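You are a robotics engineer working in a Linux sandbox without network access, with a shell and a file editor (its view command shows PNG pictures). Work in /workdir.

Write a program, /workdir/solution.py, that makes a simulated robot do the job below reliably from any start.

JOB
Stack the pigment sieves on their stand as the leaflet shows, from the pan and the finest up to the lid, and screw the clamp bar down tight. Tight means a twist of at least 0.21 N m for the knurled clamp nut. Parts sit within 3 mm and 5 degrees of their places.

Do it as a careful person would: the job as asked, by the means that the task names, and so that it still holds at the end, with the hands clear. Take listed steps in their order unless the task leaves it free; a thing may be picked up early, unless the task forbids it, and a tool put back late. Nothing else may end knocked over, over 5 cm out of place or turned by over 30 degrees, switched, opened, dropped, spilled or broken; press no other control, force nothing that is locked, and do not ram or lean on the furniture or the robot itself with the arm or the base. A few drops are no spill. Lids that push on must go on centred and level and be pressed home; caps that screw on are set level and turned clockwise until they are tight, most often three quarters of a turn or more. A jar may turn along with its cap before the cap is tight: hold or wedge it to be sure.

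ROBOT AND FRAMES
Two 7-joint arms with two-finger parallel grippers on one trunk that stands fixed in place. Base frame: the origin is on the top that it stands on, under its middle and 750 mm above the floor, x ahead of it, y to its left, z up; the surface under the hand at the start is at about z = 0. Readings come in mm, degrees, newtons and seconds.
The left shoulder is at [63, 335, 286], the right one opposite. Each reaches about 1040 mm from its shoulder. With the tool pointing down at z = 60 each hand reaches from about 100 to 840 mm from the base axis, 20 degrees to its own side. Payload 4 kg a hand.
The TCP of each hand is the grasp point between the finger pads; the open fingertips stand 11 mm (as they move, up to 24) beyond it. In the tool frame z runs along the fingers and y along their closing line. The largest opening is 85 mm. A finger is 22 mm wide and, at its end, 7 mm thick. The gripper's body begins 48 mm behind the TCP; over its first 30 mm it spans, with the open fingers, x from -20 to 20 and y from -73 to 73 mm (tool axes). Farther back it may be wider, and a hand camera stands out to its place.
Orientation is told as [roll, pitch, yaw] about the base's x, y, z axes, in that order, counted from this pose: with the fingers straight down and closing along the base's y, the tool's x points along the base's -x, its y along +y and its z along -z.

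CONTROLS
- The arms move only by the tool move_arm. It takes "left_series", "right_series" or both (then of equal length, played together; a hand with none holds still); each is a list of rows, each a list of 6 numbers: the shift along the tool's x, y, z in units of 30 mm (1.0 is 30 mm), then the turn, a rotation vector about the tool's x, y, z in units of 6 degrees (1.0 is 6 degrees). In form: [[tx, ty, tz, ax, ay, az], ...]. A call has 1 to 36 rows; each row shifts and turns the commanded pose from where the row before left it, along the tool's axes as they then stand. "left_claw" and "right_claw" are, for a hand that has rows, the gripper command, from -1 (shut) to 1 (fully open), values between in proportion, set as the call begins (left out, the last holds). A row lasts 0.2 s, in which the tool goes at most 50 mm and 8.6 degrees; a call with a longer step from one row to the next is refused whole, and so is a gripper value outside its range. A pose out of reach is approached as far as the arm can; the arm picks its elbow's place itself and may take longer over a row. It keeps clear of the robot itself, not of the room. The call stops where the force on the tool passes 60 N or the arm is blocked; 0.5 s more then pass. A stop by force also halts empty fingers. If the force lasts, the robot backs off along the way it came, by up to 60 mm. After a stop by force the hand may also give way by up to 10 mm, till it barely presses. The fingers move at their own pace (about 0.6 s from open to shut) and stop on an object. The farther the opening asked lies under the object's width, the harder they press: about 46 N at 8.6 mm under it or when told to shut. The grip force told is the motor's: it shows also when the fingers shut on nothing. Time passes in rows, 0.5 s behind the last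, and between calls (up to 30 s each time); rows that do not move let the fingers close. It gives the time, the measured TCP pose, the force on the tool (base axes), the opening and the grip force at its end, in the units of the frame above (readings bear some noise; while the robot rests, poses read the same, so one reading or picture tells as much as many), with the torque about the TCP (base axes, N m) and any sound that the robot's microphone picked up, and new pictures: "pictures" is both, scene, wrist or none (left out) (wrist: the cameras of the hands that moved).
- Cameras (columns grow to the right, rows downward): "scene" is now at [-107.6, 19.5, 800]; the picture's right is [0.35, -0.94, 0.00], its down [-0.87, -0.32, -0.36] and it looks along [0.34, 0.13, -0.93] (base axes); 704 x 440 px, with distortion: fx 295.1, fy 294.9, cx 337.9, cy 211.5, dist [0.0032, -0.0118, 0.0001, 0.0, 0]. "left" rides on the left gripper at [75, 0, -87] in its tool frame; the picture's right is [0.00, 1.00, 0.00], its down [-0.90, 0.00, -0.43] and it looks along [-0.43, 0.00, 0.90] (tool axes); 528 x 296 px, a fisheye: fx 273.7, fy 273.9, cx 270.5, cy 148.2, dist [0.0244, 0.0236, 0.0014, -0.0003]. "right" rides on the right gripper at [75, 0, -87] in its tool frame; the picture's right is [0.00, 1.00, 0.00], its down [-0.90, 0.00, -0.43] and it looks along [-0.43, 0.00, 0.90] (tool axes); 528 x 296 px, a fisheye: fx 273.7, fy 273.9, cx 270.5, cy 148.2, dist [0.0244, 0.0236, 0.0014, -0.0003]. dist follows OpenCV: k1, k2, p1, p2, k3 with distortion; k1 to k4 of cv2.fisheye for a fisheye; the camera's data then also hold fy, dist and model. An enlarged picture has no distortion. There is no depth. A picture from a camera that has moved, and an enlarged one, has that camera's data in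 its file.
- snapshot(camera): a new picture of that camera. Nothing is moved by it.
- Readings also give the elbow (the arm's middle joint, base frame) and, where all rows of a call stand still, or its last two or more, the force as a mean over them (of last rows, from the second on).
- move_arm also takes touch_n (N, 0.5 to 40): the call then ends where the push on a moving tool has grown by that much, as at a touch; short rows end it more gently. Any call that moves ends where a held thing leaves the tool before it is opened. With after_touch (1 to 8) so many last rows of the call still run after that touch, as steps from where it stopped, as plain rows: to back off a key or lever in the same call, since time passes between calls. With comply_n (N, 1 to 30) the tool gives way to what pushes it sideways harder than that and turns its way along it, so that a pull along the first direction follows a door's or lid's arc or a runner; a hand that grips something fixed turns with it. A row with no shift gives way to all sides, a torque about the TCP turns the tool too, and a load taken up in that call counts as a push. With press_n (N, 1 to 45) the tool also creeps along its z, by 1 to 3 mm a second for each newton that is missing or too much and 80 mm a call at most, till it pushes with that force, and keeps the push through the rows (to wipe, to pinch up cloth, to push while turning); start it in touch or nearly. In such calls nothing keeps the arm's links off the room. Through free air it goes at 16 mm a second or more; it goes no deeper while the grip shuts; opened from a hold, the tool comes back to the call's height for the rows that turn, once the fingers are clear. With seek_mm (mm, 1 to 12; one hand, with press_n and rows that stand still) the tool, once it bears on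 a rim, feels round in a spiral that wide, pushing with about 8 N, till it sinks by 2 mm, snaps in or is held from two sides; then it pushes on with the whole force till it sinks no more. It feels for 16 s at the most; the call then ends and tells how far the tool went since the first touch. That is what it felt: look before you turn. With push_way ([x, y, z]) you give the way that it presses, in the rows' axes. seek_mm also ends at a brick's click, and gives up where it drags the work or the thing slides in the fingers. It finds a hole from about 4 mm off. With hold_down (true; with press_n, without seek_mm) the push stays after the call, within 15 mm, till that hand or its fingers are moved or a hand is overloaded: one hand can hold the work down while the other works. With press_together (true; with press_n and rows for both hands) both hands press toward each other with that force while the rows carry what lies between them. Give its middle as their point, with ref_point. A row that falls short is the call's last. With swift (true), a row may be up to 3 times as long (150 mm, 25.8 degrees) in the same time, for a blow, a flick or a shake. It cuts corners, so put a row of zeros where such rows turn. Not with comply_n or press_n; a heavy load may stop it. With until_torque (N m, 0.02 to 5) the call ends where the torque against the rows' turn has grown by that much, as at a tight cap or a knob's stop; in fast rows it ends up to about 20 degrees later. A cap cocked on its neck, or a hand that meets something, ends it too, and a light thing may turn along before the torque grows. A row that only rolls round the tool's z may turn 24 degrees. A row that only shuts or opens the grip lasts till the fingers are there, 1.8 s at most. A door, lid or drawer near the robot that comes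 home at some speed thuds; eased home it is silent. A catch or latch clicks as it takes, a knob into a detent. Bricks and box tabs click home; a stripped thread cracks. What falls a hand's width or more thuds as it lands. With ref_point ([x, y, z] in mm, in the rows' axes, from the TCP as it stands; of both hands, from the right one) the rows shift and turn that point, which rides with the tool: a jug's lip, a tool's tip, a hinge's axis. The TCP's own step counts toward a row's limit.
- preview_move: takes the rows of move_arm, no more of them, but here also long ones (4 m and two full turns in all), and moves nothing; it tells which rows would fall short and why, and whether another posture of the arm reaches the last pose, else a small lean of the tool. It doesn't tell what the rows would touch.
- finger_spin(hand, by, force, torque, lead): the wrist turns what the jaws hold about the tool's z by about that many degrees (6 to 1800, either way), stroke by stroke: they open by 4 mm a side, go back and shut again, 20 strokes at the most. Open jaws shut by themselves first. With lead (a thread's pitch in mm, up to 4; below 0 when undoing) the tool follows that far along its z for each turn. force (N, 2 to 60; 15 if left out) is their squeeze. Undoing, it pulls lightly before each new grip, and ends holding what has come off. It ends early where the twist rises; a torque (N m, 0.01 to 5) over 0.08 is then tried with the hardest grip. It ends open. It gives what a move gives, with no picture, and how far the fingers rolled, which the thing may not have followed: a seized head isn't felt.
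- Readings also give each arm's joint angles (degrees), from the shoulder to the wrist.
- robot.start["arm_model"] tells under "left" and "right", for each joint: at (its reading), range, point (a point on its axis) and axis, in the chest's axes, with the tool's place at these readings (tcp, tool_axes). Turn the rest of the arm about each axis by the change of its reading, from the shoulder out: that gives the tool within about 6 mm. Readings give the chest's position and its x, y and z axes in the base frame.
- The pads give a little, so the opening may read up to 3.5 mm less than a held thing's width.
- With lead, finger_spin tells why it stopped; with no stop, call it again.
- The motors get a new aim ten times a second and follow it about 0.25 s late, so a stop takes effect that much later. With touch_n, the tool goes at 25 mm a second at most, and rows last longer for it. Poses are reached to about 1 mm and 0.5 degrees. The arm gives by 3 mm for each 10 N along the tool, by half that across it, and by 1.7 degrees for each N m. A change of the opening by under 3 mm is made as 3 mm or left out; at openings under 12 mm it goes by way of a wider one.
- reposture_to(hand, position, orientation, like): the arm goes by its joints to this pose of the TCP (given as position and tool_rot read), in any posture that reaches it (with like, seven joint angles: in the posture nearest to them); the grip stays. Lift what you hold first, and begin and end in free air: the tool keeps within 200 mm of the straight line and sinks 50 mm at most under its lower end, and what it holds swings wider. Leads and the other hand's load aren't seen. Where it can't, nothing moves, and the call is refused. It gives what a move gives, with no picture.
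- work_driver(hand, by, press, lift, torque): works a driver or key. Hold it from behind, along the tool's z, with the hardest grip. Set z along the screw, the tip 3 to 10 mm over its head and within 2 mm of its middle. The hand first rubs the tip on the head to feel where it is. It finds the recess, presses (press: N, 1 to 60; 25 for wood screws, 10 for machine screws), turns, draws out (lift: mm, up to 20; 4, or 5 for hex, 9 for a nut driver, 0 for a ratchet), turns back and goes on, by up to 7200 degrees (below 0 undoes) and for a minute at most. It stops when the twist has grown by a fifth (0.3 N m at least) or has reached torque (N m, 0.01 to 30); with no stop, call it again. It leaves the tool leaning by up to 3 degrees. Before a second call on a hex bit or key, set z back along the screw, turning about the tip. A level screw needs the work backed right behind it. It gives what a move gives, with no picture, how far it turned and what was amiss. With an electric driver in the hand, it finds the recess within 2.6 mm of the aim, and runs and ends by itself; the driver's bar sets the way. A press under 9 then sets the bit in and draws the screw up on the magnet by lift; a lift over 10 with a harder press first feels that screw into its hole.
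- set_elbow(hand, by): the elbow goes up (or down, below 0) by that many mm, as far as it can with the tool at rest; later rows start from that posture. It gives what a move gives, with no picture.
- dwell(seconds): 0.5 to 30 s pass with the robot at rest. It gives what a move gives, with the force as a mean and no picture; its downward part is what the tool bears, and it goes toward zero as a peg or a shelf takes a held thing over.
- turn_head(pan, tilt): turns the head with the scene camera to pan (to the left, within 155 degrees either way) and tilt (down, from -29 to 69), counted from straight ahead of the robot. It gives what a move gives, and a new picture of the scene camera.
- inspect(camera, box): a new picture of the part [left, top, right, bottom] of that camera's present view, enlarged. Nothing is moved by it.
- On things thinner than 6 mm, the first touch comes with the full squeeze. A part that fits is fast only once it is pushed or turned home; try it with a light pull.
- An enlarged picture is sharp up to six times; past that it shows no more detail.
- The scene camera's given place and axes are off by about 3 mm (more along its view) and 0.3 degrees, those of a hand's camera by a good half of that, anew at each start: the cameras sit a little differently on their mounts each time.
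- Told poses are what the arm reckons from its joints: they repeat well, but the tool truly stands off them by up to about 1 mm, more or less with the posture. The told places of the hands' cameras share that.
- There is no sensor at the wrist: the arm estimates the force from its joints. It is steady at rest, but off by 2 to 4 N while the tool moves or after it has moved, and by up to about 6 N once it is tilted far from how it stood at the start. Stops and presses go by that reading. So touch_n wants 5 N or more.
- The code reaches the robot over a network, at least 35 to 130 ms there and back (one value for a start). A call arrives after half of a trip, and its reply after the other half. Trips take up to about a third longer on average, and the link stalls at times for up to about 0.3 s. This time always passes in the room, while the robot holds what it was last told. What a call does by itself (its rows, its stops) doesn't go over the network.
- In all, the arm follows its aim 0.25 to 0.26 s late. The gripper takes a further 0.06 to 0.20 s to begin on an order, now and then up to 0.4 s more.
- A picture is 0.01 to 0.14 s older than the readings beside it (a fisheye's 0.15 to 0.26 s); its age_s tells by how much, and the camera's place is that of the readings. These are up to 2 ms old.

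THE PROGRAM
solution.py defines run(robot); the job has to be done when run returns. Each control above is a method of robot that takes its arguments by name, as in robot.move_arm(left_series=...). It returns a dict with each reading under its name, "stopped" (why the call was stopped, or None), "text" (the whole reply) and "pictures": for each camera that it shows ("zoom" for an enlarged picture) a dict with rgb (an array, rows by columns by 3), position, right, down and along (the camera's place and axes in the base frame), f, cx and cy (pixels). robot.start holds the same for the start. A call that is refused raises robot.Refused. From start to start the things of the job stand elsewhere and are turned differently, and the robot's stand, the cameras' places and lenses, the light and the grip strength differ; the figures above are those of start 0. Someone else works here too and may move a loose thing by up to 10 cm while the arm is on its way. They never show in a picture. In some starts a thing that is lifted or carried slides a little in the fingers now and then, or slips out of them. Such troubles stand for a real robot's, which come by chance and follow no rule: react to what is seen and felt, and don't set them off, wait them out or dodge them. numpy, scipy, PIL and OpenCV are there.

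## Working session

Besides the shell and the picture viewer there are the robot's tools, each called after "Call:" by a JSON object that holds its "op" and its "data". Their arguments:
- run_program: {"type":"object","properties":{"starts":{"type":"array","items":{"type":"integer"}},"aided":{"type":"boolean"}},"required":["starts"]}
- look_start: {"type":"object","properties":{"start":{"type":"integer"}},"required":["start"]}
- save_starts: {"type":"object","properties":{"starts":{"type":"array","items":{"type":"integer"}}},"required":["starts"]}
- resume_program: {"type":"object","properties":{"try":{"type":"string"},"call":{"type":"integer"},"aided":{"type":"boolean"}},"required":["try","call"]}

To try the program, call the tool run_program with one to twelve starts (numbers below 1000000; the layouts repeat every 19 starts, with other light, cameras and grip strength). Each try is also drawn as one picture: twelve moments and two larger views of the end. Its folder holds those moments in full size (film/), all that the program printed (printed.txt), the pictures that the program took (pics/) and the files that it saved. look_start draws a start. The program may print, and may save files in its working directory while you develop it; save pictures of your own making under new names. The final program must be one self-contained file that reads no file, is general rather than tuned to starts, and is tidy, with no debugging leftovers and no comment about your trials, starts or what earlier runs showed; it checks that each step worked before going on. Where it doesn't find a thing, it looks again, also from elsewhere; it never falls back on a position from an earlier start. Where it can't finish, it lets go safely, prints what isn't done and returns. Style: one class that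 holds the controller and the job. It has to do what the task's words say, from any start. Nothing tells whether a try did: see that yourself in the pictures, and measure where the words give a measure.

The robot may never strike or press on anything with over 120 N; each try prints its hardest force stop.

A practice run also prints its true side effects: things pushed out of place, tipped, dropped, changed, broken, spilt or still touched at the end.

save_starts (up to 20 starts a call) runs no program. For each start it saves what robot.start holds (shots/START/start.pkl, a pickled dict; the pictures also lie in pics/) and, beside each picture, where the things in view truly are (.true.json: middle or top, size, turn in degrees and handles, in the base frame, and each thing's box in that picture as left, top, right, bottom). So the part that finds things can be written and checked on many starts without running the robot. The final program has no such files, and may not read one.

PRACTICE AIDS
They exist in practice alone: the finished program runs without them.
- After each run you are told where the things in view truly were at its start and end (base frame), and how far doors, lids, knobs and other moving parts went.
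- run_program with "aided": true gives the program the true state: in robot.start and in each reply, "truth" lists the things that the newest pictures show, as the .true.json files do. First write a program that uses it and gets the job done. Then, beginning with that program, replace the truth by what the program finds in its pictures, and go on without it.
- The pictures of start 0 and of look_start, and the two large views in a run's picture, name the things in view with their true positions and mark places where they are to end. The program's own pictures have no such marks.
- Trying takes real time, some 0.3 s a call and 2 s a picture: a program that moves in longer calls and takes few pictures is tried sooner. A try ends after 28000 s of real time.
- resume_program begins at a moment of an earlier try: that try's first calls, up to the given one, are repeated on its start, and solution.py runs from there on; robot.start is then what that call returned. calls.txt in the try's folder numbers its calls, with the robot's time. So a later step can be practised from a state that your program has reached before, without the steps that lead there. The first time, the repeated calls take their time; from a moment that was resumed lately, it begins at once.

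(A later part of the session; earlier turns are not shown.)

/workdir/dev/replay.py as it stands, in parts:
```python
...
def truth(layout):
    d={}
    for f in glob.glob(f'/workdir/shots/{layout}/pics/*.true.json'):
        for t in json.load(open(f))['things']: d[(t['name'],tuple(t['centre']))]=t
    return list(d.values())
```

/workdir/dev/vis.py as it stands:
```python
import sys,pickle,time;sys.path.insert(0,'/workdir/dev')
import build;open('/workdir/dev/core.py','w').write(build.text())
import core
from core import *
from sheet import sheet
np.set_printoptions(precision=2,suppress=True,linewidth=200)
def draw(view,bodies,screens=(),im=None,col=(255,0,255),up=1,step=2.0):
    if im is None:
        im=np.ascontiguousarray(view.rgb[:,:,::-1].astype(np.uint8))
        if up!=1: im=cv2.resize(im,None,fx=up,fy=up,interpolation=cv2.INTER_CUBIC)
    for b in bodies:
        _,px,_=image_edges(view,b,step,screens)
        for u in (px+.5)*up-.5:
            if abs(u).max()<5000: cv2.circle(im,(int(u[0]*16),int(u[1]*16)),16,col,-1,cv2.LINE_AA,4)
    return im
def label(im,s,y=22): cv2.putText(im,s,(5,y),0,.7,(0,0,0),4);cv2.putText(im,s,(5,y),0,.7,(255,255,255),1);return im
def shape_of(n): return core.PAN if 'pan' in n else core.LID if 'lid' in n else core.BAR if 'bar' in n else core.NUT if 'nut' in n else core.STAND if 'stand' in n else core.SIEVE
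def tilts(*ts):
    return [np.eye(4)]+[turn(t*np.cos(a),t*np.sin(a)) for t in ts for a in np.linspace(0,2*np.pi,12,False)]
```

```bash
cd /workdir && sed -n 421,900p src/d_robot.py
```

```text
                part.wrong_spots.append(expected[:2])
            return
        if self.go_to_best(choices, lambda pose: pose @ shift(z=-HOVER), part.opening) is None:
            return
        if not self.sight(part, 22):
            self.grip(85)
            part.wrong_spots.append(expected[:2])
            self.look_around(part, expected)
            return
        part.seated = sits_on(part, part.pose, self.stand @ part.seat)
        for back in (part.depth + 20, 0):
            choices = self.grasps(part, [self.hand])
            if part.seated or not choices:
                return
            grasp = choices[0][1]
            error = inverse(self.tool()) @ grasp
            if np.hypot(*error[:2, 3]) > 25 or np.linalg.norm(rotation_vector(error)) > 12:
                return
            if back and not (self.move(grasp @ shift(z=-back), 28.0, part.opening) and self.sight(part, 6)):
                return
        self.move(grasp @ shift(z=-part.depth - 10), 20.0, part.opening)
        self.feel(grasp, 7.0)
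        if (inverse(self.tool()) @ grasp)[2, 3] < 4:
            self.grip(0)
        if not self.gripping(part):
            self.refused.append((self.hand, grasp))
            self.grip(part.opening)
            self.move(grasp @ shift(z=-HOVER))
            return
        self.load = SimpleNamespace(part=part, held=inverse(self.tool()) @ part.pose, trusted=False)
        part.pose, part.wrong_spots, self.refused = None, [], []
        self.move(shift(z=LIFT) @ self.tool(), 20.0)
        self.check_hold()

    def check_hold(self, view=None):
        """Measures how the part lies in the fingers now, and tells whether it is still there."""
        part, held, tool = self.load.part, self.load.held, self.tool()
        if not self.gripping(part):
            self.load, part.may_be_toppled = None, True
            self.grip(part.width + 16)
            return False
        view = view or self.look_at(part, [tool @ held], 14)
        pivot = shift(z=tip_of(part.width) - part.depth / 2)
        centred = shift(held[0, 3], 0, held[2, 3]) @ turn(y=pitch_in(held)) @ DOWN
        for swings, slides, reach in (((0, -6, 6), (0,), 5), (range(-60, 61, 8), (0, 5), 14)):
            poses = [tool @ pivot @ shift(z=slid) @ turn(y=swing) @ inverse(pivot) @ centred
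                     for swing in swings for slid in slides]
            fit = fit_part(view, part, poses, reach, (6, 2, 4, 0.7, 8, 0.7), [self.fingers()], 3)
            if fit.score > SEEN + 0.1:
                break
        self.load.trusted = fit.score > SEEN - 0.1
        if self.load.trusted:
            self.load.held = inverse(tool) @ fit.pose
        return True

    def held_square(self):
        """Whether the part lies straight and deep enough in the fingers to be put in its place."""
        part, held = self.load.part, self.load.held
        if part.shape is BAR and abs(pitch_in(held)) > 90:
            held = self.load.held = held @ DOWN
        depth = tip_of(part.width) - apply(held, (0, 0, part.height / 2))[2]
        return (self.load.trusted and abs(pitch_in(held)) < 7 and 4 < depth < part.depth + 4
                and abs(held[0, 3]) < (20 if part.shape is BAR else 8))

    def resting_places(self):
        """Tool poses that set the held part on free spots of the board, as upright as can be."""
        part, held = self.load.part, self.load.held
        pitch = pitch_in(held)
        points = skin(part.shape)
        others = self.fixtures() + self.loose_bodies()
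        spots = apply(self.board, [(x, y, 11) for x in range(-300, 301, 40) for y in range(-100, 101, 40)])
        spots = [(0.02 * max(0.0, 90 - min(distance_to(body, spot + (0, 0, 20)) for body in others)) ** 2, spot)
                 for spot in spots if in_reach(self.shoulders[self.hand], shift(*spot) @ shift(z=60) @ DOWN, 45)]
        options = []
        for lean in {float(np.clip(pitch, -most, most)) for most in (40, 50, 60)}:
            upset = abs(pitch - lean) * (2.0 if part.shape is LID else 0.7) + 30 * (abs(pitch - lean) > 52)
            for yaw in range(0, 360, 20):
                turned = turn(z=yaw) @ DOWN @ turn(y=-lean)
                rest = turned @ held
                lowest = apply(rest, points)[:, 2].min()
                for crowding, spot in spots:
                    pose = shift(*(spot - (*rest[:2, 3], lowest))) @ turned
                    options.append((upset + crowding + self.strain(self.hand, pose)
                                    + 0.04 * np.linalg.norm((pose - self.tool())[:2, 3]), self.hand, pose))

        def fits(pose):
            on_board = np.abs(apply(inverse(self.board) @ pose @ held, points)[:, :2]) < (345, 135)
            return on_board.all() and clearances(points, [pose @ held], others).min() > 12

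        return self.ranked(options, part.width + 12, lambda pose: [pose, shift(z=LIFT) @ pose, pose @ shift(z=-70)],
                           self.obstacles(), 8.0, fits)

    def set_down(self):
        """Sets the held part down on the board, to take it up afresh."""
        part, choices = self.load.part, self.resting_places()
        if not choices:
            raise RuntimeError(f"there is no room to set the {part.name} down")
        pose = self.go_to_best(choices, lambda pose: shift(z=LIFT) @ pose)
        if not self.check_hold() or pose is None:
            return
        drop = apply(self.tool() @ self.load.held, skin(part.shape))[:, 2].min() - 11
        self.move(shift(z=10 - drop) @ self.tool(), 20.0)
        self.feel(shift(z=-16) @ self.tool(), 6.0)
        rest = self.tool() @ self.load.held
        self.release(part.width + 16, 70)
        upright = aligned(part, rest, moved_to(levelled(rest), (*rest[:2, 3], 11 + part.height / 2)))
        part.pose = rest if tilt_of(rest) > 55 and part.shape is not LID else upright
        part.may_be_toppled |= tilt_of(rest) > 20

    def release(self, opening, back):
        self.grip(opening)
        self.load = None
        self.move(self.tool() @ shift(z=-back), 20.0)

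    # ---- putting parts in their places

    def measure_seat(self, part, view, screens):
        """A part's place on the stand, set sideways by what this view shows of the stand."""
        seat = self.stand @ part.seat
        fit = refine(view, self.column(), STAND_SLACK, screens)
        return moved_to(seat, (*(fit.pose @ part.seat)[:2, 3], seat[2, 3])) if fit.score > 0.3 else seat

    def insert(self, part):
        """One go at putting the held part in its place."""
        seat = self.stand @ part.seat
        yaws = (0, 180) if part.shape is BAR else np.arange(0, 360, 4)
        poses = [seat @ turn(z=yaw) @ inverse(self.load.held) for yaw in yaws]
        choices = self.ranked([(self.strain(self.hand, pose), self.hand, pose) for pose in poses],
                              part.width + 10, lambda pose: [shift(z=z) @ pose for z in (0, 20, 40, 60)],
                              self.obstacles())
        above = shift(z=part.entry + 14)
        if self.go_to_best(choices, lambda pose: above @ pose) is None:
            if self.check_hold():
                self.load.trusted = bool(choices)
            return
        for attempt in range(4):
            view = self.look_at(part, [self.tool() @ self.load.held, seat], 30)
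            if not self.check_hold(view) or not self.held_square():
                return
            carried = self.tool() @ self.load.held
            seat = self.measure_seat(part, view, [self.fingers(), (part.shape, carried)])
            goal = aligned(part, carried, seat) @ inverse(self.load.held)
            if self.lower_onto(part, goal, feel_round=attempt > 0):
                self.release(part.width + 10, part.depth + 22)
                self.check_seat(part)
                return
            self.move(above @ goal, 10.0)
        self.load.trusted = False
        below = [other for other in self.parts if other.seated]
        if below and below[-1].shape is not NUT:
            below[-1].seated = False

    def lower_onto(self, part, goal, feel_round):
        """Lowers the held part till it bears, and tells whether that was at the goal's height."""
        for _ in range(3):
            self.move(shift(z=part.entry + 4) @ goal, 10.0)
            if not self.gripping(part):
                return False
            if np.linalg.norm((self.tool() - goal)[:2, 3]) < 0.35:
                break
        self.feel(shift(z=-6) @ goal)
        if feel_round and self.gripping(part) and (self.tool() - goal)[2, 3] > 2.5:
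            self.send([[0.0] * 6] * 3, press_n=8, seek_mm=3)
        return self.gripping(part) and -4.5 < (self.tool() - goal)[2, 3] < 2.5

    def check_seat(self, part):
        """Looks whether a part that was let go on the stand sits in its place."""
        seat = self.stand @ part.seat
        view = self.look_at(part, [seat], 30)
        poses = [shift(z=z) @ seat @ lean for z in (0, 5) for lean in leanings(*[8] * (part.shape is not BAR))]
        fit = fit_part(view, part, poses, 5, (3, 3, 3, 5, 5, 2), [self.fingers(), self.column()], 5)
        if fit.score < SEEN - 0.1:
            part.may_be_toppled = True
            return
        part.pose = fit.pose
        part.seated = sits_on(part, fit.pose, self.measure_seat(part, view, [self.fingers(), (part.shape, fit.pose)]))

    def twist(self):
        """The torque on the working hand about the vertical, as a mean of a few readings."""
        return np.mean([self.robot.dwell(seconds=0.5)[f"{self.hand}_ft_torque"][2] for _ in range(4)])

    def holds_twist(self, nut):
        """Twists the nut between the open fingers hard, and measures whether it bears that."""
        self.grip(0)
        if not self.gripping(nut):
            return False
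        self.send([[0, 0, 0, 0, 0, 1 / 6]] * 12, until_torque=0.42)
        loaded = self.twist()
        self.grip(nut.width + 10)
        return loaded - self.twist() > PROVEN_TWIST

    def screw_down(self, nut):
        """One go at running a nut down its stud, and at tightening it once it is down."""
        home = self.stand @ shift(nut.seat[0, 3], 0, 203)
        height = np.clip((nut.pose - home)[2, 3], 0, 8)
        opening = nut.width + 10
        grasp = grasp_pose(nut, shift(*home[:3, 3]) @ shift(z=height) @ turn(z=lean_and_yaw(self.tool())[1]), 0)
        self.move(shift(z=nut.depth + 6) @ grasp, 20.0, opening)
        self.move(grasp, 10.0)
        self.state = self.robot.finger_spin(hand=self.hand, by=1080, force=20, torque=0.3, lead=1.25)
        tight = bool(self.state["stopped"]) and self.holds_twist(nut)
        self.grip(opening)
        self.move(shift(z=nut.depth + 22) @ self.tool(), 20.0)
        view = self.look_at(nut, [home], 30)
        fit = fit_part(view, nut, [shift(z=z) @ home for z in (0, 3, 6)], 3, (2, 2, 3, 1, 1, 1), [self.fingers()])
        if fit.score < SEEN - 0.1:
            nut.pose, nut.seated, nut.may_be_toppled = None, False, True
            return
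        nut.pose = fit.pose
        if tight and (fit.pose - home)[2, 3] < 2.0:
            nut.seat, nut.needs_turning = inverse(self.stand) @ home, False

    # ---- the job

    def undone(self):
        return [part for part in self.parts if not part.seated or part.needs_turning]

    def step(self, part):
        """Does whatever comes next for this part."""
        if self.load and self.load.part is part and self.held_square():
            self.insert(part)
        elif self.load:
            self.set_down()
        elif part.seated:
            self.screw_down(part)
        elif part.pose is None:
            self.hunt(part)
        else:
            self.pick(part)

    def work(self):
        self.find_fixtures()
        self.survey()
        for hand in SIDES:
            self.calibrate_hand(hand)
        while self.undone():
            part = self.undone()[0]
            part.steps += 1
            if part.steps > 45:
                raise RuntimeError(f"the {part.name} would not go into its place")
            self.step(part)

    def let_go(self):
        """Sets down whatever is still held, on a free spot or else right where the hand is."""
        for _ in range(3):
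            if self.load and self.resting_places():
                self.set_down()
        if self.load:
            self.feel(moved_to(self.tool(), (*self.tool()[:2, 3], 20)), 6.0)
            self.release(self.load.part.width + 16, 70)

    def withdraw(self):
        for hand in sorted(SIDES, key=lambda hand: hand != self.hand):
            self.park(hand)

    def run(self):
        for stage in (self.work, self.let_go, self.withdraw):
            try:
                stage()
            except (RuntimeError, self.robot.Refused) as trouble:
                print(f"Stopped: {trouble}.")
        left = ", ".join(part.name for part in self.undone())
        print(f"Not done: {left}." if left else "The sieves are stacked and both clamp nuts are tight.")


def run(robot):
    SieveStacker(robot).run()
```

```bash
cd /workdir && cat dev/trace.py dev/brief.py dev/replay.py dev/nospin.py dev/mk.sh dev/build.py dev/ed.py
```

```text
"""dev-only tracing: wraps the controller, writes trace.txt, overlays and a pickle of every view"""
import time,pickle,os,traceback,cv2,numpy as np
np.set_printoptions(precision=1,suppress=True,linewidth=250)
def install(G):
    C=G['SieveStacker'];out=open('trace.txt','w');depth=[0];J=[None];os.makedirs('fit',exist_ok=True);n=[0];views=[]
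    def log(*a): print('%6.1f'%(J[0].state['time'] if J[0] else 0),' '*depth[0],*a,file=out,flush=True)
    G['_log']=log
    def P(T): return f"{T[:3,3]} tilt {G['tilt_of'](T):.1f}"
    def TL(j):
        T=j.tool();return f"{j.hand[0]} {T[:3,3]} lean {G['tilt_of'](T@G['DOWN']):.0f} tw {G['twist_of'](j.shoulders[j.hand],T):.0f} gap {j.gap()}"
    def short(v):
        if isinstance(v,np.ndarray): return P(v) if v.shape==(4,4) else str(v) if v.size<7 else '..'
        if hasattr(v,'name'): return v.name
        return str(v)[:30] if isinstance(v,(str,int,float,bool,np.bool_,type(None))) else '..'
    def wrap(name,enter=True,post=None):
        if not hasattr(C,name): return
        f=getattr(C,name)
        def g(self,*a,**k):
            J[0]=self;t0=time.process_time()
            if enter: log('>',name,*map(short,a))
            depth[0]+=1
            try: r=f(self,*a,**k)
            finally: depth[0]-=1
            if post:
                s=post(self,r,*a)
                if s: log(name,s,'(%.1fs)'%(time.process_time()-t0))
            return r
        setattr(C,name,g)
    def held(j): h=j.load.held;return f"held {h[:3,3]} pitch {G['pitch_in'](h):.1f} meas {j.load.trusted}"
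    for m in ('pick','insert','hunt','set_down','screw_down','let_go'): wrap(m)
    step=C.step;last=[None]
    def step2(self,part):
        J[0]=self
        if part is not last[0]: last[0]=part;log('> place',part.name)
        return step(self,part)
    C.step=step2
    wrap('twist',False,lambda j,r:'%.2f'%r)
    wrap('find_fixtures',False,lambda j,r:f"{j.stand[:2,3]} {j.board[:2,3]} {j.leaflet[:2,3]}")
    wrap('calibrate_hand',False,lambda j,r,h:f"{h} {j.cameras[h].correction[:3,3]} {j.stand[:2,3]}")
    wrap('identify',False,lambda j,r,v,ps,*a:'; '.join(f"{p.name[:6]} {None if p.pose is None else p.pose[:3,3].round().astype(int).tolist()+[round(G['tilt_of'](p.pose))]}" for p in ps))
    wrap('travel',False,lambda j,r,g,*a:TL(j) if r else f'FAILED to {g[:3,3]} '+TL(j))
    wrap('route',False,lambda j,r,*a:None if r else 'none')
    wrap('send',False,lambda j,r,*a:None if r else f"stopped: {j.state['stopped']} F {j.state[j.hand+'_wrist_force']}")
    wrap('move',False,lambda j,r,g,*a:None if r else f'short of {g[:3,3]} '+TL(j))
    wrap('feel',False,lambda j,r,g,*a:f"left {(G['inverse'](j.tool())@g)[:3,3]} "+TL(j))
    wrap('check_hold',False,lambda j,r,*a:held(j) if r else 'DROPPED')
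    wrap('measure_seat',False,lambda j,r,p,*a:f"{(r-j.stand@p.seat)[:2,3]}")
    wrap('check_seat',False,lambda j,r,p:f"{p.seated} "+(P(G['inverse'](j.stand@p.seat)@p.pose) if p.pose is not None else 'lost'))
    def tf(name):
        f=G[name]
        def g(view,*a,**k):
            r=f(view,*a,**k)
            import inspect as I
            caller=I.stack(0)[1].function
            if caller in ('identify','search','<genexpr>','fit_part'): return r
            shape=a[0].shape if name=='fit_part' else a[0] if name=='search' else a[0][0]
            if not hasattr(view,'im'):
                n[0]+=1;view.n=n[0];view.im=np.ascontiguousarray(view.rgb[:,:,::-1].astype(np.uint8));view.k=0
            screens=a[4] if name=='fit_part' else a[2] if name=='refine' and len(a)>2 else ()
            for u in G['image_edges'](view,(shape,r.pose),3.0,screens)[1]:
                if abs(u).max()<5000: cv2.circle(view.im,(int(u[0]*16),int(u[1]*16)),16,[(255,0,255),(255,255,0),(0,255,255)][view.k%3],-1,cv2.LINE_AA,4)
            cv2.putText(view.im,f'{caller} {r.score:.2f}',(4,40+20*view.k),0,.6,(255,255,255),2);view.k+=1
            cv2.imwrite(f'fit/{view.n:03d}.jpg',view.im)
            log(f'fit#{view.n} {caller} {r.score:.2f} {P(r.pose)}');return r
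        G[name]=g
    for m in ('fit_part','search','refine'): tf(m)
    look=C.look
    def look2(self,cam,pts):
        v=look(self,cam,pts)
        views.append(dict(t=self.state['time'],cam=cam,rgb=cv2.imencode('.png',v.rgb.astype(np.uint8))[1],pose=v.pose,f=v.f,middle=v.middle,grey=v.grey,n=n[0]+1,tool=self.tool(cam) if cam!='scene' else None,gap=self.gap(),
             stand=self.stand,board=self.board,leaflet=self.leaflet,held=None if not self.load else self.load.held,seated=[p.name for p in self.parts if p.seated]));return v
    C.look=look2
    class Spy:
        def __init__(s,r): s.r=r
        def __getattr__(s,k):
            f=getattr(s.r,k)
            if k not in('finger_spin','preview_move','move_arm'): return f
            def g(**kw):
                r=f(**kw)
                ex=[l for l in r['text'].split('\n') if not l.startswith(('left_','right_','chest','head','time','left joints allow','right joints allow'))]
                if k=='preview_move': ex=[x[:150] for x in ex]
                if k=='finger_spin' or (k=='preview_move' and 'every row is in reach' not in r['text']) or (k=='move_arm' and ex and not r['stopped']): log(k,r.get('stopped'),ex)
                return r
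            return g
    def run(robot,go=None):
        t0=time.time();j=C(Spy(robot));J[0]=j
        import json
        cfg=json.load(open('/workdir/dev/cfg.json')) if os.path.exists('/workdir/dev/cfg.json') else {}
        if cfg.get('hook'): exec(open('/workdir/dev/'+cfg['hook']).read(),dict(G,j=j,log=log,cfg=cfg,robot=robot))
        try: go(j) if go else j.run()
        except Exception: log(traceback.format_exc());raise
        finally:
            log('real %.0f s cpu %.0f s'%(time.time()-t0,time.process_time()));pickle.dump(views,open('views.pkl','wb'))
    return run
"""short digest of traced runs"""
import sys,re,os
for d in sys.argv[1:]:
    L=open(d+'/trace.txt').read().split('\n');out=[];cur=None
    for l in L:
        s=l[7:].strip()
        if s.startswith('> place'): out.append('| '+s[8:].replace('clamp ','').split()[0]+':')
        elif s.startswith('> pick'): out.append('p')
        elif s.startswith('> insert'): out.append('I')
        elif s.startswith('> hunt'): out.append('HUNT')
        elif s.startswith('> set_down'): out.append('DOWN')
        elif 'DROPPED' in s: out.append('DROP@%s'%l[:6].strip())
        elif s.startswith('feel'): out.append('f%.0f'%float(re.findall(r'-?[\d.]+',s)[2]))
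        elif 'FAILED' in s: out.append('noway')
        elif s.startswith('move short'): out.append('short')
        elif s.startswith('send stopped') and 'as was asked' not in s: out.append('STOP(%s)'%s[14:70])
        elif s.startswith('check_seat') and 'True' not in s: out.append('UNSEATED')
        elif s.startswith('finger_spin'): out.append('s'+re.search(r'rolled: (-?\d+)',s).group(1)+('T' if 'torque asked' in s else '' if 'None' in s else '?'))
        elif s.startswith('twist'): out.append('t'+s.split()[1])
        elif s.startswith('DEV'): out.append(s)
        elif s.startswith('real'): out.append('|| '+l[:6].strip()+' '+s)
        elif 'Traceback' in s: out.append('CRASH')
        elif re.search(r'sound|thud|click|crack',s): out.append('SND')
    print(os.path.basename(d),' '.join(out),'|',open(d+'/printed.txt').read().strip()[-150:].replace('\n',' '))
"""offline helpers: rebuild views from a run's views.pkl"""
from vis import *
import json,glob
def load_views(run):
    out=[]
    for v in pickle.load(open(run+'/views.pkl','rb')):
        w=SimpleNamespace(**v);w.rgb=cv2.imdecode(v['rgb'],1).astype(np.float32);w.eye=w.pose[:3,3];w.back=inverse(w.pose);w.fields={};out.append(w)
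    return out
def fake(layout):
    r=SimpleNamespace(start=pickle.load(open(f'/workdir/shots/{layout}/start.pkl','rb')),Refused=ValueError)
    return core.SieveStacker(r)
def truth(layout):
    d={}
    for f in glob.glob(f'/workdir/shots/{layout}/pics/*.true.json'):
        for t in json.load(open(f))['things']: d[(t['name'],tuple(t['centre']))]=t
    return list(d.values())
# dev hook: skip running the nuts down
for p in j.parts: p.needs_turning=False
#!/bin/sh
cd /workdir && python3 dev/build.py && cp dev/core.py solution.py && cat >> solution.py <<'X'
import sys;sys.path.insert(0,'/workdir/dev')
import importlib.util as _u;_s=_u.spec_from_file_location('devtrace','/workdir/dev/trace.py');_m=_u.module_from_spec(_s);_s.loader.exec_module(_m)
run=_m.install(globals())
X
import glob
def text(): return ''.join(open(f).read() for f in sorted(glob.glob('/workdir/src/*.py')))
if __name__=='__main__':
    open('/workdir/dev/core.py','w').write(text())
class F:
    def __init__(s,p): s.p='/workdir/'+p;s.t=open(s.p).read()
    def rep(s,a,b):
        assert s.t.count(a)==1,(s.t.count(a),a);s.t=s.t.replace(a,b);return s
    def sub(s,a,b,new):
        i=s.t.index(a);j=s.t.index(b,i);s.t=s.t[:i]+new+s.t[j:];return s
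    def __enter__(s): return s
    def __exit__(s,e,*a):
        if e is None: open(s.p,'w').write(s.t)
```

```bash
cd /workdir && python3 dev/brief.py runs/018* | cut -c1-420; echo; head -40 runs/018_start51/trace.txt | cut -c1-260
```

```text
018_start40 | pan: p p p f-0 p p p p f-1 I f6 | blue: p f-1 I f6 | green: p f-1 I f6 | yellow: p f-1 I f6 | orange: p f0 DOWN STOP(stopped in row 5 (right hand): the held thing left the t) short noway DROP@293.8 HUNT p p p p p f-0 DOWN f4 p CRASH || 343.8 real 578 s cpu 66 s | 180] * toppled)                               ~~~~~~~~~~~~~~~~~~~~~~~~~~~~^~~~~~~~~ TypeError: can't multiply sequence by non-int of type 'num
018_start43 | pan: p f-0 I f6 | blue: p f-0 I STOP(stopped in row 6 (right hand): the held thing left the t) short noway DROP@124.7 HUNT p f0 I f7 | green: p f0 I f6 | yellow: p f0 I f6 | orange: p f-0 I f7 | red: p f-0 DOWN f8 p CRASH || 285.4 real 520 s cpu 44 s | 180] * toppled)                               ~~~~~~~~~~~~~~~~~~~~~~~~~~~~^~~~~~~~~ TypeError: can't multiply sequence by non-int of type 'numpy.bool'
018_start47 | pan: p f-0 I f6 | blue: p f0 I f6 | green: p f-0 DOWN f8 p CRASH || 155.6 real 303 s cpu 34 s | 180] * toppled)                               ~~~~~~~~~~~~~~~~~~~~~~~~~~~~^~~~~~~~~ TypeError: can't multiply sequence by non-int of type 'numpy.bool'
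018_start48 | pan: p f-0 I f6 | blue: p f1 I f6 | green: p f-1 DOWN f9 p CRASH || 161.4 real 336 s cpu 39 s | 180] * toppled)                               ~~~~~~~~~~~~~~~~~~~~~~~~~~~~^~~~~~~~~ TypeError: can't multiply sequence by non-int of type 'numpy.bool'
018_start49 | pan: p f-1 I f6 | blue: p f2 I f6 | green: p f0 DOWN f8 p CRASH || 164.4 real 327 s cpu 35 s | 180] * toppled)                               ~~~~~~~~~~~~~~~~~~~~~~~~~~~~^~~~~~~~~ TypeError: can't multiply sequence by non-int of type 'numpy.bool'
018_start51 | pan: p p f-0 p p p f-1 p p p noway noway noway noway noway noway noway noway p noway noway noway noway noway noway noway noway noway noway p noway noway noway noway noway noway noway noway noway p noway noway noway noway noway noway noway noway noway noway p noway noway noway noway noway noway noway noway noway p noway noway noway noway noway noway noway noway noway p noway noway noway noway noway noway
018_start52 | pan: p f-1 I f6 | blue: p p f0 DOWN f5 p CRASH || 136.9 real 291 s cpu 38 s | 180] * toppled)                               ~~~~~~~~~~~~~~~~~~~~~~~~~~~~^~~~~~~~~ TypeError: can't multiply sequence by non-int of type 'numpy.bool'
018_start53 | pan: p f-0 I f6 | blue: p f-0 STOP(stopped in row 4 (right hand): the held thing left the t) short DROP@123.1 HUNT p f-0 I f6 | green: p f1 I f6 | yellow: p f0 I f6 | orange: p f-0 I f7 | red: p f-0 I f6 | lid: p f0 I f6 | bar: p f-1 I f6 | first: p f-0 I f6 | second: p f-0 I f6 || 405.8 real 701 s cpu 56 s | The sieves are stacked and both clamp nuts are tight.
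018_start54 | pan: p p p p p p p p p p f-0 I f6 | blue: p f-0 DOWN f8 p CRASH || 207.0 real 390 s cpu 62 s | 180] * toppled)                               ~~~~~~~~~~~~~~~~~~~~~~~~~~~~^~~~~~~~~ TypeError: can't multiply sequence by non-int of type 'numpy.bool'
018_start55 | pan: p f-1 I f6 | blue: p f-1 I f6 | green: p f-0 I f6 | yellow: p f0 STOP(stopped in row 5 (right hand): the held thing left the t) short DROP@170.8 HUNT p p f1 I f7 | orange: p f0 I f7 | red: p f-0 I f7 | lid: p f-0 I f6 | bar: p p p p p p p p p p p p p p p p p p p p p p p p p p p p p p p p p p p p p p p p p p p p p || 514.2 real 798 s cpu 89 s | Stopped: the clamp bar would not go into its place. Not
018_start56 | pan: p p p p p p noway p p p p p p f-0 I f6 | blue: p f-0 I f6 | green: p f-0 I noway I noway noway noway I noway noway I DOWN f9 p CRASH || 280.8 real 522 s cpu 88 s | 180] * toppled)                               ~~~~~~~~~~~~~~~~~~~~~~~~~~~~^~~~~~~~~ TypeError: can't multiply sequence by non-int of type 'numpy.bool'

  17.9   fit#1 find_fixtures 0.63 [284.  100.6  -0.3] tilt 0.0
  17.9   fit#1 find_fixtures 0.59 [298.4 100.4  -0. ] tilt 0.1
  17.9   fit#1 find_fixtures 0.81 [583.6 153.   -0.3] tilt 0.0
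  17.9  find_fixtures [284.  100.6] [298.4 100.4] [583.6 153. ] (5.6s)
  24.7  identify pan [268, 96, 55, 25]; blue 4 [227, 438, 26, 6]; green  [183, -239, 24, 2]; yellow [326, 242, 26, 1]; orange [216, -147, 28, 2]; red 18 [362, 454, 23, 1]; lid [199, 242, 22, 1]; clamp  [141, 105, 18, 17]; first  [315, -227, 18, 1]; second [267
  52.9   travel l [284.4 100.9 269.7] lean 0 tw -80 gap 85.1 (0.0s)
  52.9   fit#2 calibrate_hand 0.75 [281.8  99.3  -4.1] tilt 0.3
  52.9   fit#2 calibrate_hand 0.73 [282.   99.5  -2.5] tilt 0.2
  58.5   travel l [284.7 100.6 269.3] lean 0 tw 80 gap 85.1 (0.0s)
  58.5   fit#3 calibrate_hand 0.68 [278.2 101.3  -5.5] tilt 0.1
  58.5   fit#3 calibrate_hand 0.62 [278.6 101.7  -3.3] tilt 0.1
  61.9   travel l [283.4 101.  270.6] lean 0 tw -0 gap 85.1 (0.0s)
  61.9   fit#4 calibrate_hand 0.75 [281.4 102.1  -3.8] tilt 0.2
  61.9   fit#4 calibrate_hand 0.73 [281.4 102.4  -2.1] tilt 0.1
  61.9  calibrate_hand left [ 1.6  0.3 -2.7] [280.3 100.3] (0.6s)
  64.9   travel l [379.5 421.  389.5] lean 0 tw -15 gap 85.1 (0.0s)
  68.6   travel r [279.5  99.9 269.5] lean 0 tw -80 gap 85.1 (0.0s)
  68.6   fit#5 calibrate_hand 0.68 [278.4  99.3  -0.4] tilt 0.2
  68.6   fit#5 calibrate_hand 0.68 [278.8  99.4   1.6] tilt 0.1
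  74.2   travel r [280.2 100.7 269.8] lean 0 tw 80 gap 85.1 (0.0s)
  74.2   fit#6 calibrate_hand 0.70 [283.3  99.6  -1. ] tilt 0.2
  74.2   fit#6 calibrate_hand 0.63 [283.  100.    1.6] tilt 0.0
  77.5   travel r [279.9 100.3 269.6] lean 0 tw -0 gap 85.1 (0.0s)
  77.5   fit#7 calibrate_hand 0.68 [280.7  97.2  -0.6] tilt 0.2
  77.5   fit#7 calibrate_hand 0.65 [280.9  97.7   1.7] tilt 0.0
  77.5  calibrate_hand right [-1.4 -2.2  0.7] [280.7 100. ] (0.6s)
  77.5  > place pan
  77.5  > pick pan
  81.7   travel r [ 378.8 -421.1  391.1] lean 0 tw 15 gap 85.1 (0.0s)
  86.2   travel l [213.7  93.2 166.1] lean 25 tw 13 gap 70.3 (0.2s)
  86.2   fit#8 sight 0.48 [270.9  90.9  47.8] tilt 20.8
  86.2  > pick pan
  91.1   travel l [249.1  92.4 171.1] lean 10 tw -39 gap 70.3 (0.0s)
  91.1   fit#9 sight 0.55 [275.1  93.5  43. ] tilt 22.1
  94.2   fit#10 sight 0.49 [276.4  93.5  36.3] tilt 35.1
 100.0   feel left [ 0.5 -0.3 -0.3] l [269.7  84.8  59.3] lean 14 tw -31 gap 70.3 (0.0s)
 104.2  > pick pan
 111.0   travel l [381.8 421.3 389. ] lean 0 tw -15 gap 69.9 (0.1s)
 116.4   travel r [241.   78.  155.6] lean 17 tw 14 gap 70.3 (0.3s)
 116.4   fit#11 sight 0.53 [276.  103.6  41.8] tilt 15.1
```

```bash
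cd /workdir && for s in 40 54 56; do echo == $s; grep -E "find_fixtures \[|identify|sight|> pick|feel" runs/018_start$s/trace.txt | cut -c1-330 | head -24; done; cd dev; python3 - <<'X'
from replay import *
for l in (2,16,18):
    print(l,[(t['name'],np.round(t['centre']).tolist()) for t in truth(l) if 'pan' in t['name']])
X
```

```text
== 40
  17.8  find_fixtures [527.7   4.6] [510.2   4.2] [204.5 -49.4] (5.9s)
  25.1  identify pan [509, 5, 46, 27]; blue 4 [605, -249, 24, 1]; green  [419, 348, 25, 1]; yellow [401, 77, 27, 1]; orange [662, -87, 30, 25]; red 18 [601, -178, 24, 2]; lid [512, -363, 23, 26]; clamp  [604, 2, 22, 4]; first  [604, 279, 18, 1]; second None (17.0s)
  71.7  > pick pan
  79.1   fit#8 sight 0.60 [515.6   0.7  42.6] tilt 15.5
  79.1  > pick pan
  92.0   fit#9 sight 0.50 [513.1   8.1  39.6] tilt 16.9
  92.0  > pick pan
 101.1   fit#10 sight 0.50 [516.5   4.4  41.2] tilt 23.0
 103.6   fit#11 sight 0.56 [516.8   4.6  37.2] tilt 29.4
 109.4   feel left [-0.6  0.4 -0.4] r [508.4  11.   60.5] lean 21 tw 44 gap 70.4 (0.0s)
 113.7  > pick pan
 117.2   fit#12 sight 0.48 [518.5   2.7  32. ] tilt 38.5
 120.0   fit#13 sight 0.45 [517.    8.2  35.9] tilt 29.3
 120.0  > pick pan
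 133.6   fit#14 sight 0.40 [530.3  -6.   28.6] tilt 9.8
 135.0   identify pan [236, 558, 29, 13] (2.5s)
 135.0  > pick pan
 146.2   fit#15 sight 0.00 [246.5 537.3  29.4] tilt 13.3
 147.5   identify pan [384, 195, 25, 1] (1.8s)
 147.5  > pick pan
 154.1   fit#16 sight 0.71 [386.6 191.1  27.1] tilt 0.2
 156.1   fit#17 sight 0.73 [387.1 190.7  27.2] tilt 0.2
 160.9   feel left [-0.2 -0.4 -0.8] l [387.2 190.2  49. ] lean 1 tw 2 gap 70.4 (0.0s)
 175.4   feel left [-0.8 -0.3  5.9] l [520.9  -0.1  63.6] lean 0 tw 6 gap 54.1 (0.0s)
== 54
  17.5  find_fixtures [329.1 -46.7] [344.2 -45.6] [632.3  -6.1] (6.1s)
  24.6  identify pan [316, -45, 46, 25]; blue 4 [240, 206, 23, 1]; green  [298, -347, 23, 0]; yellow [448, -130, 23, 0]; orange [182, -336, 23, 20]; red 18 [416, 219, 23, 0]; lid [340, 307, 21, 1]; clamp  [296, 69, 19, 4]; first  [365, -296, 18, 3]; second [213, -155, 19, 6] (21.9s)
  75.0  > pick pan
  83.4   fit#8 sight 0.45 [320.2 -53.6  42.5] tilt 27.0
  85.6   fit#9 sight 0.45 [322.8 -55.9  37.9] tilt 32.4
  85.6  > pick pan
  89.3   fit#10 sight 0.47 [325.1 -53.6  36. ] tilt 30.7
  92.1   fit#11 sight 0.36 [323.8 -56.5  32.1] tilt 24.1
  92.1  > pick pan
  97.8   fit#12 sight 0.43 [326.1 -53.1  34.6] tilt 38.8
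  97.8  > pick pan
 105.0   fit#13 sight 0.49 [326.3 -52.   35.6] tilt 28.5
 107.6   fit#14 sight 0.41 [323.4 -55.9  32.6] tilt 23.8
 107.6  > pick pan
 113.3   fit#15 sight 0.46 [323.  -53.1  38.8] tilt 24.3
 113.3  > pick pan
 119.5   fit#16 sight 0.48 [322.8 -55.5  36.9] tilt 17.5
 122.2   fit#17 sight 0.41 [325.2 -58.8  34.1] tilt 20.5
 122.2  > pick pan
 126.7   fit#18 sight 0.49 [323.8 -59.8  36.6] tilt 23.2
 126.7  > pick pan
 139.8   fit#19 sight 0.44 [325.7 -47.2  35.4] tilt 25.2
 142.6   fit#20 sight 0.26 [325.7 -44.   30.4] tilt 34.5
 142.6  > pick pan
== 56
  17.0  find_fixtures [326.6  53. ] [341.1  54.9] [653.3  96.4] (5.0s)
  23.0  identify pan [314, 50, 46, 26]; blue 4 [239, 418, 22, 27]; green  [504, -243, 22, 18]; yellow [326, -98, 23, 0]; orange [177, -166, 35, 23]; red 18 [429, 314, 24, 1]; lid [226, 255, 21, 1]; clamp  [178, 104, 19, 15]; first  [339, -257, 18, 2]; second [204, -57, 18, 1] (26.6s)
  77.8  > pick pan
  86.2   fit#8 sight 0.51 [323.   38.5  40.7] tilt 16.0
  86.2  > pick pan
  95.6   fit#9 sight 0.61 [327.5  46.4  43.3] tilt 10.5
  98.6   fit#10 sight 0.59 [325.5  42.7  39.7] tilt 12.4
  98.6  > pick pan
 114.2   fit#11 sight 0.48 [336.8  53.8  40.7] tilt 23.6
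 114.2  > pick pan
 126.5   fit#12 sight 0.55 [338.1  47.8  42.4] tilt 20.6
 126.5  > pick pan
 131.2   fit#13 sight 0.48 [338.2  41.2  38.4] tilt 17.4
 131.2  > pick pan
 144.2   fit#14 sight 0.48 [332.6  40.6  37.3] tilt 26.3
 144.2  > pick pan
 152.8   fit#15 sight 0.46 [333.8  46.7  38.8] tilt 22.8
 152.8  > pick pan
 157.2   fit#16 sight 0.50 [334.4  42.4  40.3] tilt 27.6
 160.0   fit#17 sight 0.45 [331.2  40.1  35.6] tilt 35.4
 160.0  > pick pan
 168.6   fit#18 sight 0.45 [333.1  42.7  27.4] tilt 14.7
 168.6  > pick pan
 178.2   fit#19 sight 0.53 [331.3  46.6  32.2] tilt 24.2
2 [('steel pan', [387.0, 191.0, 27.0])]
16 [('steel pan', [337.0, -193.0, 27.0])]
18 [('steel pan', [451.0, 29.0, 27.0])]
```

```bash
cd /workdir && grep -n "place clamp bar" runs/018_start55/trace.txt; awk '/place clamp bar/{f=1} f' runs/018_start55/trace.txt | cut -c1-200 | head -30; grep -E "find_fixtures \[|calibrate_hand (left|right)|identify" runs/018_start55/trace.txt | cut -c1-400;  cd dev; python3 - <<'X'
from replay import *
for t in truth(17): print(t['name'],t['centre'],t.get('turn'),t.get('size'))
X
```

```text
184: 305.2  > place clamp bar
 305.2  > place clamp bar
 305.2  > pick clamp bar
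 310.3   travel r [ 612.9 -109.1  142.9] lean 2 tw 65 gap 40.4 (0.1s)
 310.3   fit#46 sight 0.95 [620.6 -51.8  13.4] tilt 0.9
 310.3  > pick clamp bar
 314.7   travel r [622.4 -51.7 139.3] lean 1 tw 63 gap 40.4 (0.1s)
 314.7   fit#47 sight 0.86 [620.3 -50.   14.7] tilt 3.0
 314.7  > pick clamp bar
 319.1   travel r [ 615.6 -106.   143.4] lean 3 tw 66 gap 40.4 (0.1s)
 319.1   fit#48 sight 0.95 [620.4 -51.7  12.7] tilt 0.5
 319.1  > pick clamp bar
 323.5   travel r [621.3 -51.7 139.3] lean 0 tw 63 gap 40.4 (0.1s)
 323.5   fit#49 sight 0.86 [620.6 -50.   15.3] tilt 2.9
 323.5  > pick clamp bar
 327.7   travel r [ 615.3 -106.3  143.7] lean 3 tw 66 gap 40.4 (0.0s)
 327.7   fit#50 sight 0.96 [620.5 -51.6  12.2] tilt 0.4
 327.7  > pick clamp bar
 332.1   travel r [620.8 -51.1 138.9] lean 0 tw 63 gap 40.4 (0.0s)
 332.1   fit#51 sight 0.86 [620.5 -49.8  15. ] tilt 3.7
 332.1  > pick clamp bar
 337.0   travel r [ 613.8 -105.9  143.7] lean 4 tw 66 gap 40.4 (0.1s)
 337.0   fit#52 sight 0.96 [620.7 -51.7  12.7] tilt 0.2
 337.0  > pick clamp bar
 341.8   travel r [620.8 -51.9 140. ] lean 0 tw 63 gap 40.4 (0.1s)
 341.8   fit#53 sight 0.88 [620.5 -50.   14.8] tilt 3.0
 341.8  > pick clamp bar
 346.1   travel r [ 615.6 -105.9  142.6] lean 3 tw 66 gap 40.4 (0.0s)
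 346.1   fit#54 sight 0.96 [620.5 -51.7  12.8] tilt 1.0
 346.1  > pick clamp bar
 350.4   travel r [622.8 -51.4 139.6] lean 1 tw 63 gap 40.4 (0.1s)
  17.2  find_fixtures [516.5 -46.1] [501.8 -46.8] [203.5  14.8] (5.8s)
  24.2  identify pan [461, 112, 26, 2]; blue 4 [682, -255, 16, 1]; green  [558, 90, 23, 1]; yellow [392, -232, 26, 6]; orange [487, 295, 24, 1]; red 18 [466, -412, 21, 26]; lid [613, -228, 21, 2]; clamp  [611, -48, 19, 2]; first  [417, 319, 15, 23]; second None (16.4s)
  54.0  calibrate_hand left [ 2.1  0.4 -0.4] [519.9 -51. ] (0.6s)
  69.4  calibrate_hand right [ 0.5 -0.6 -0.2] [520.4 -50. ] (0.6s)
 174.6   identify yellow [398, -240, 25, 179]; second [621, 77, 18, 1] (2.2s)
steel pan [465.0, 110.0, 27.0] None [54.0, 54.0, 32.0]
blue test sieve [693.0, -259.0, 14.0] None [54.0, 54.0, 28.0]
green test sieve [562.0, 89.0, 25.0] None [54.0, 54.0, 28.0]
yellow test sieve [397.0, -236.0, 25.0] None [54.0, 54.0, 28.0]
orange test sieve [490.0, 294.0, 25.0] None [54.0, 54.0, 28.0]
red test sieve [472.0, -417.0, 23.0] None [54.0, 54.0, 28.0]
sieve lid [620.0, -231.0, 22.0] None [54.0, 54.0, 22.0]
clamp bar [620.0, -50.0, 17.0] None [152.0, 24.0, 12.0]
knurled clamp nut [423.0, 320.0, 10.0] None [28.0, 28.0, 14.0]
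knurled clamp nut [627.0, 76.0, 18.0] None [28.0, 28.0, 14.0]
sieve stand [520.0, -50.0, 110.0] None [170.0, 110.0, 199.0]
pigment sieves work board [505.0, -50.0, 5.0] None [720.0, 300.0, 10.0]
pigment sieves leaflet [203.0, 11.0, 133.0] None [420.0, 193.0, 265.0]
wet room sliding door [290.0, 773.0, 311.0] None None
```

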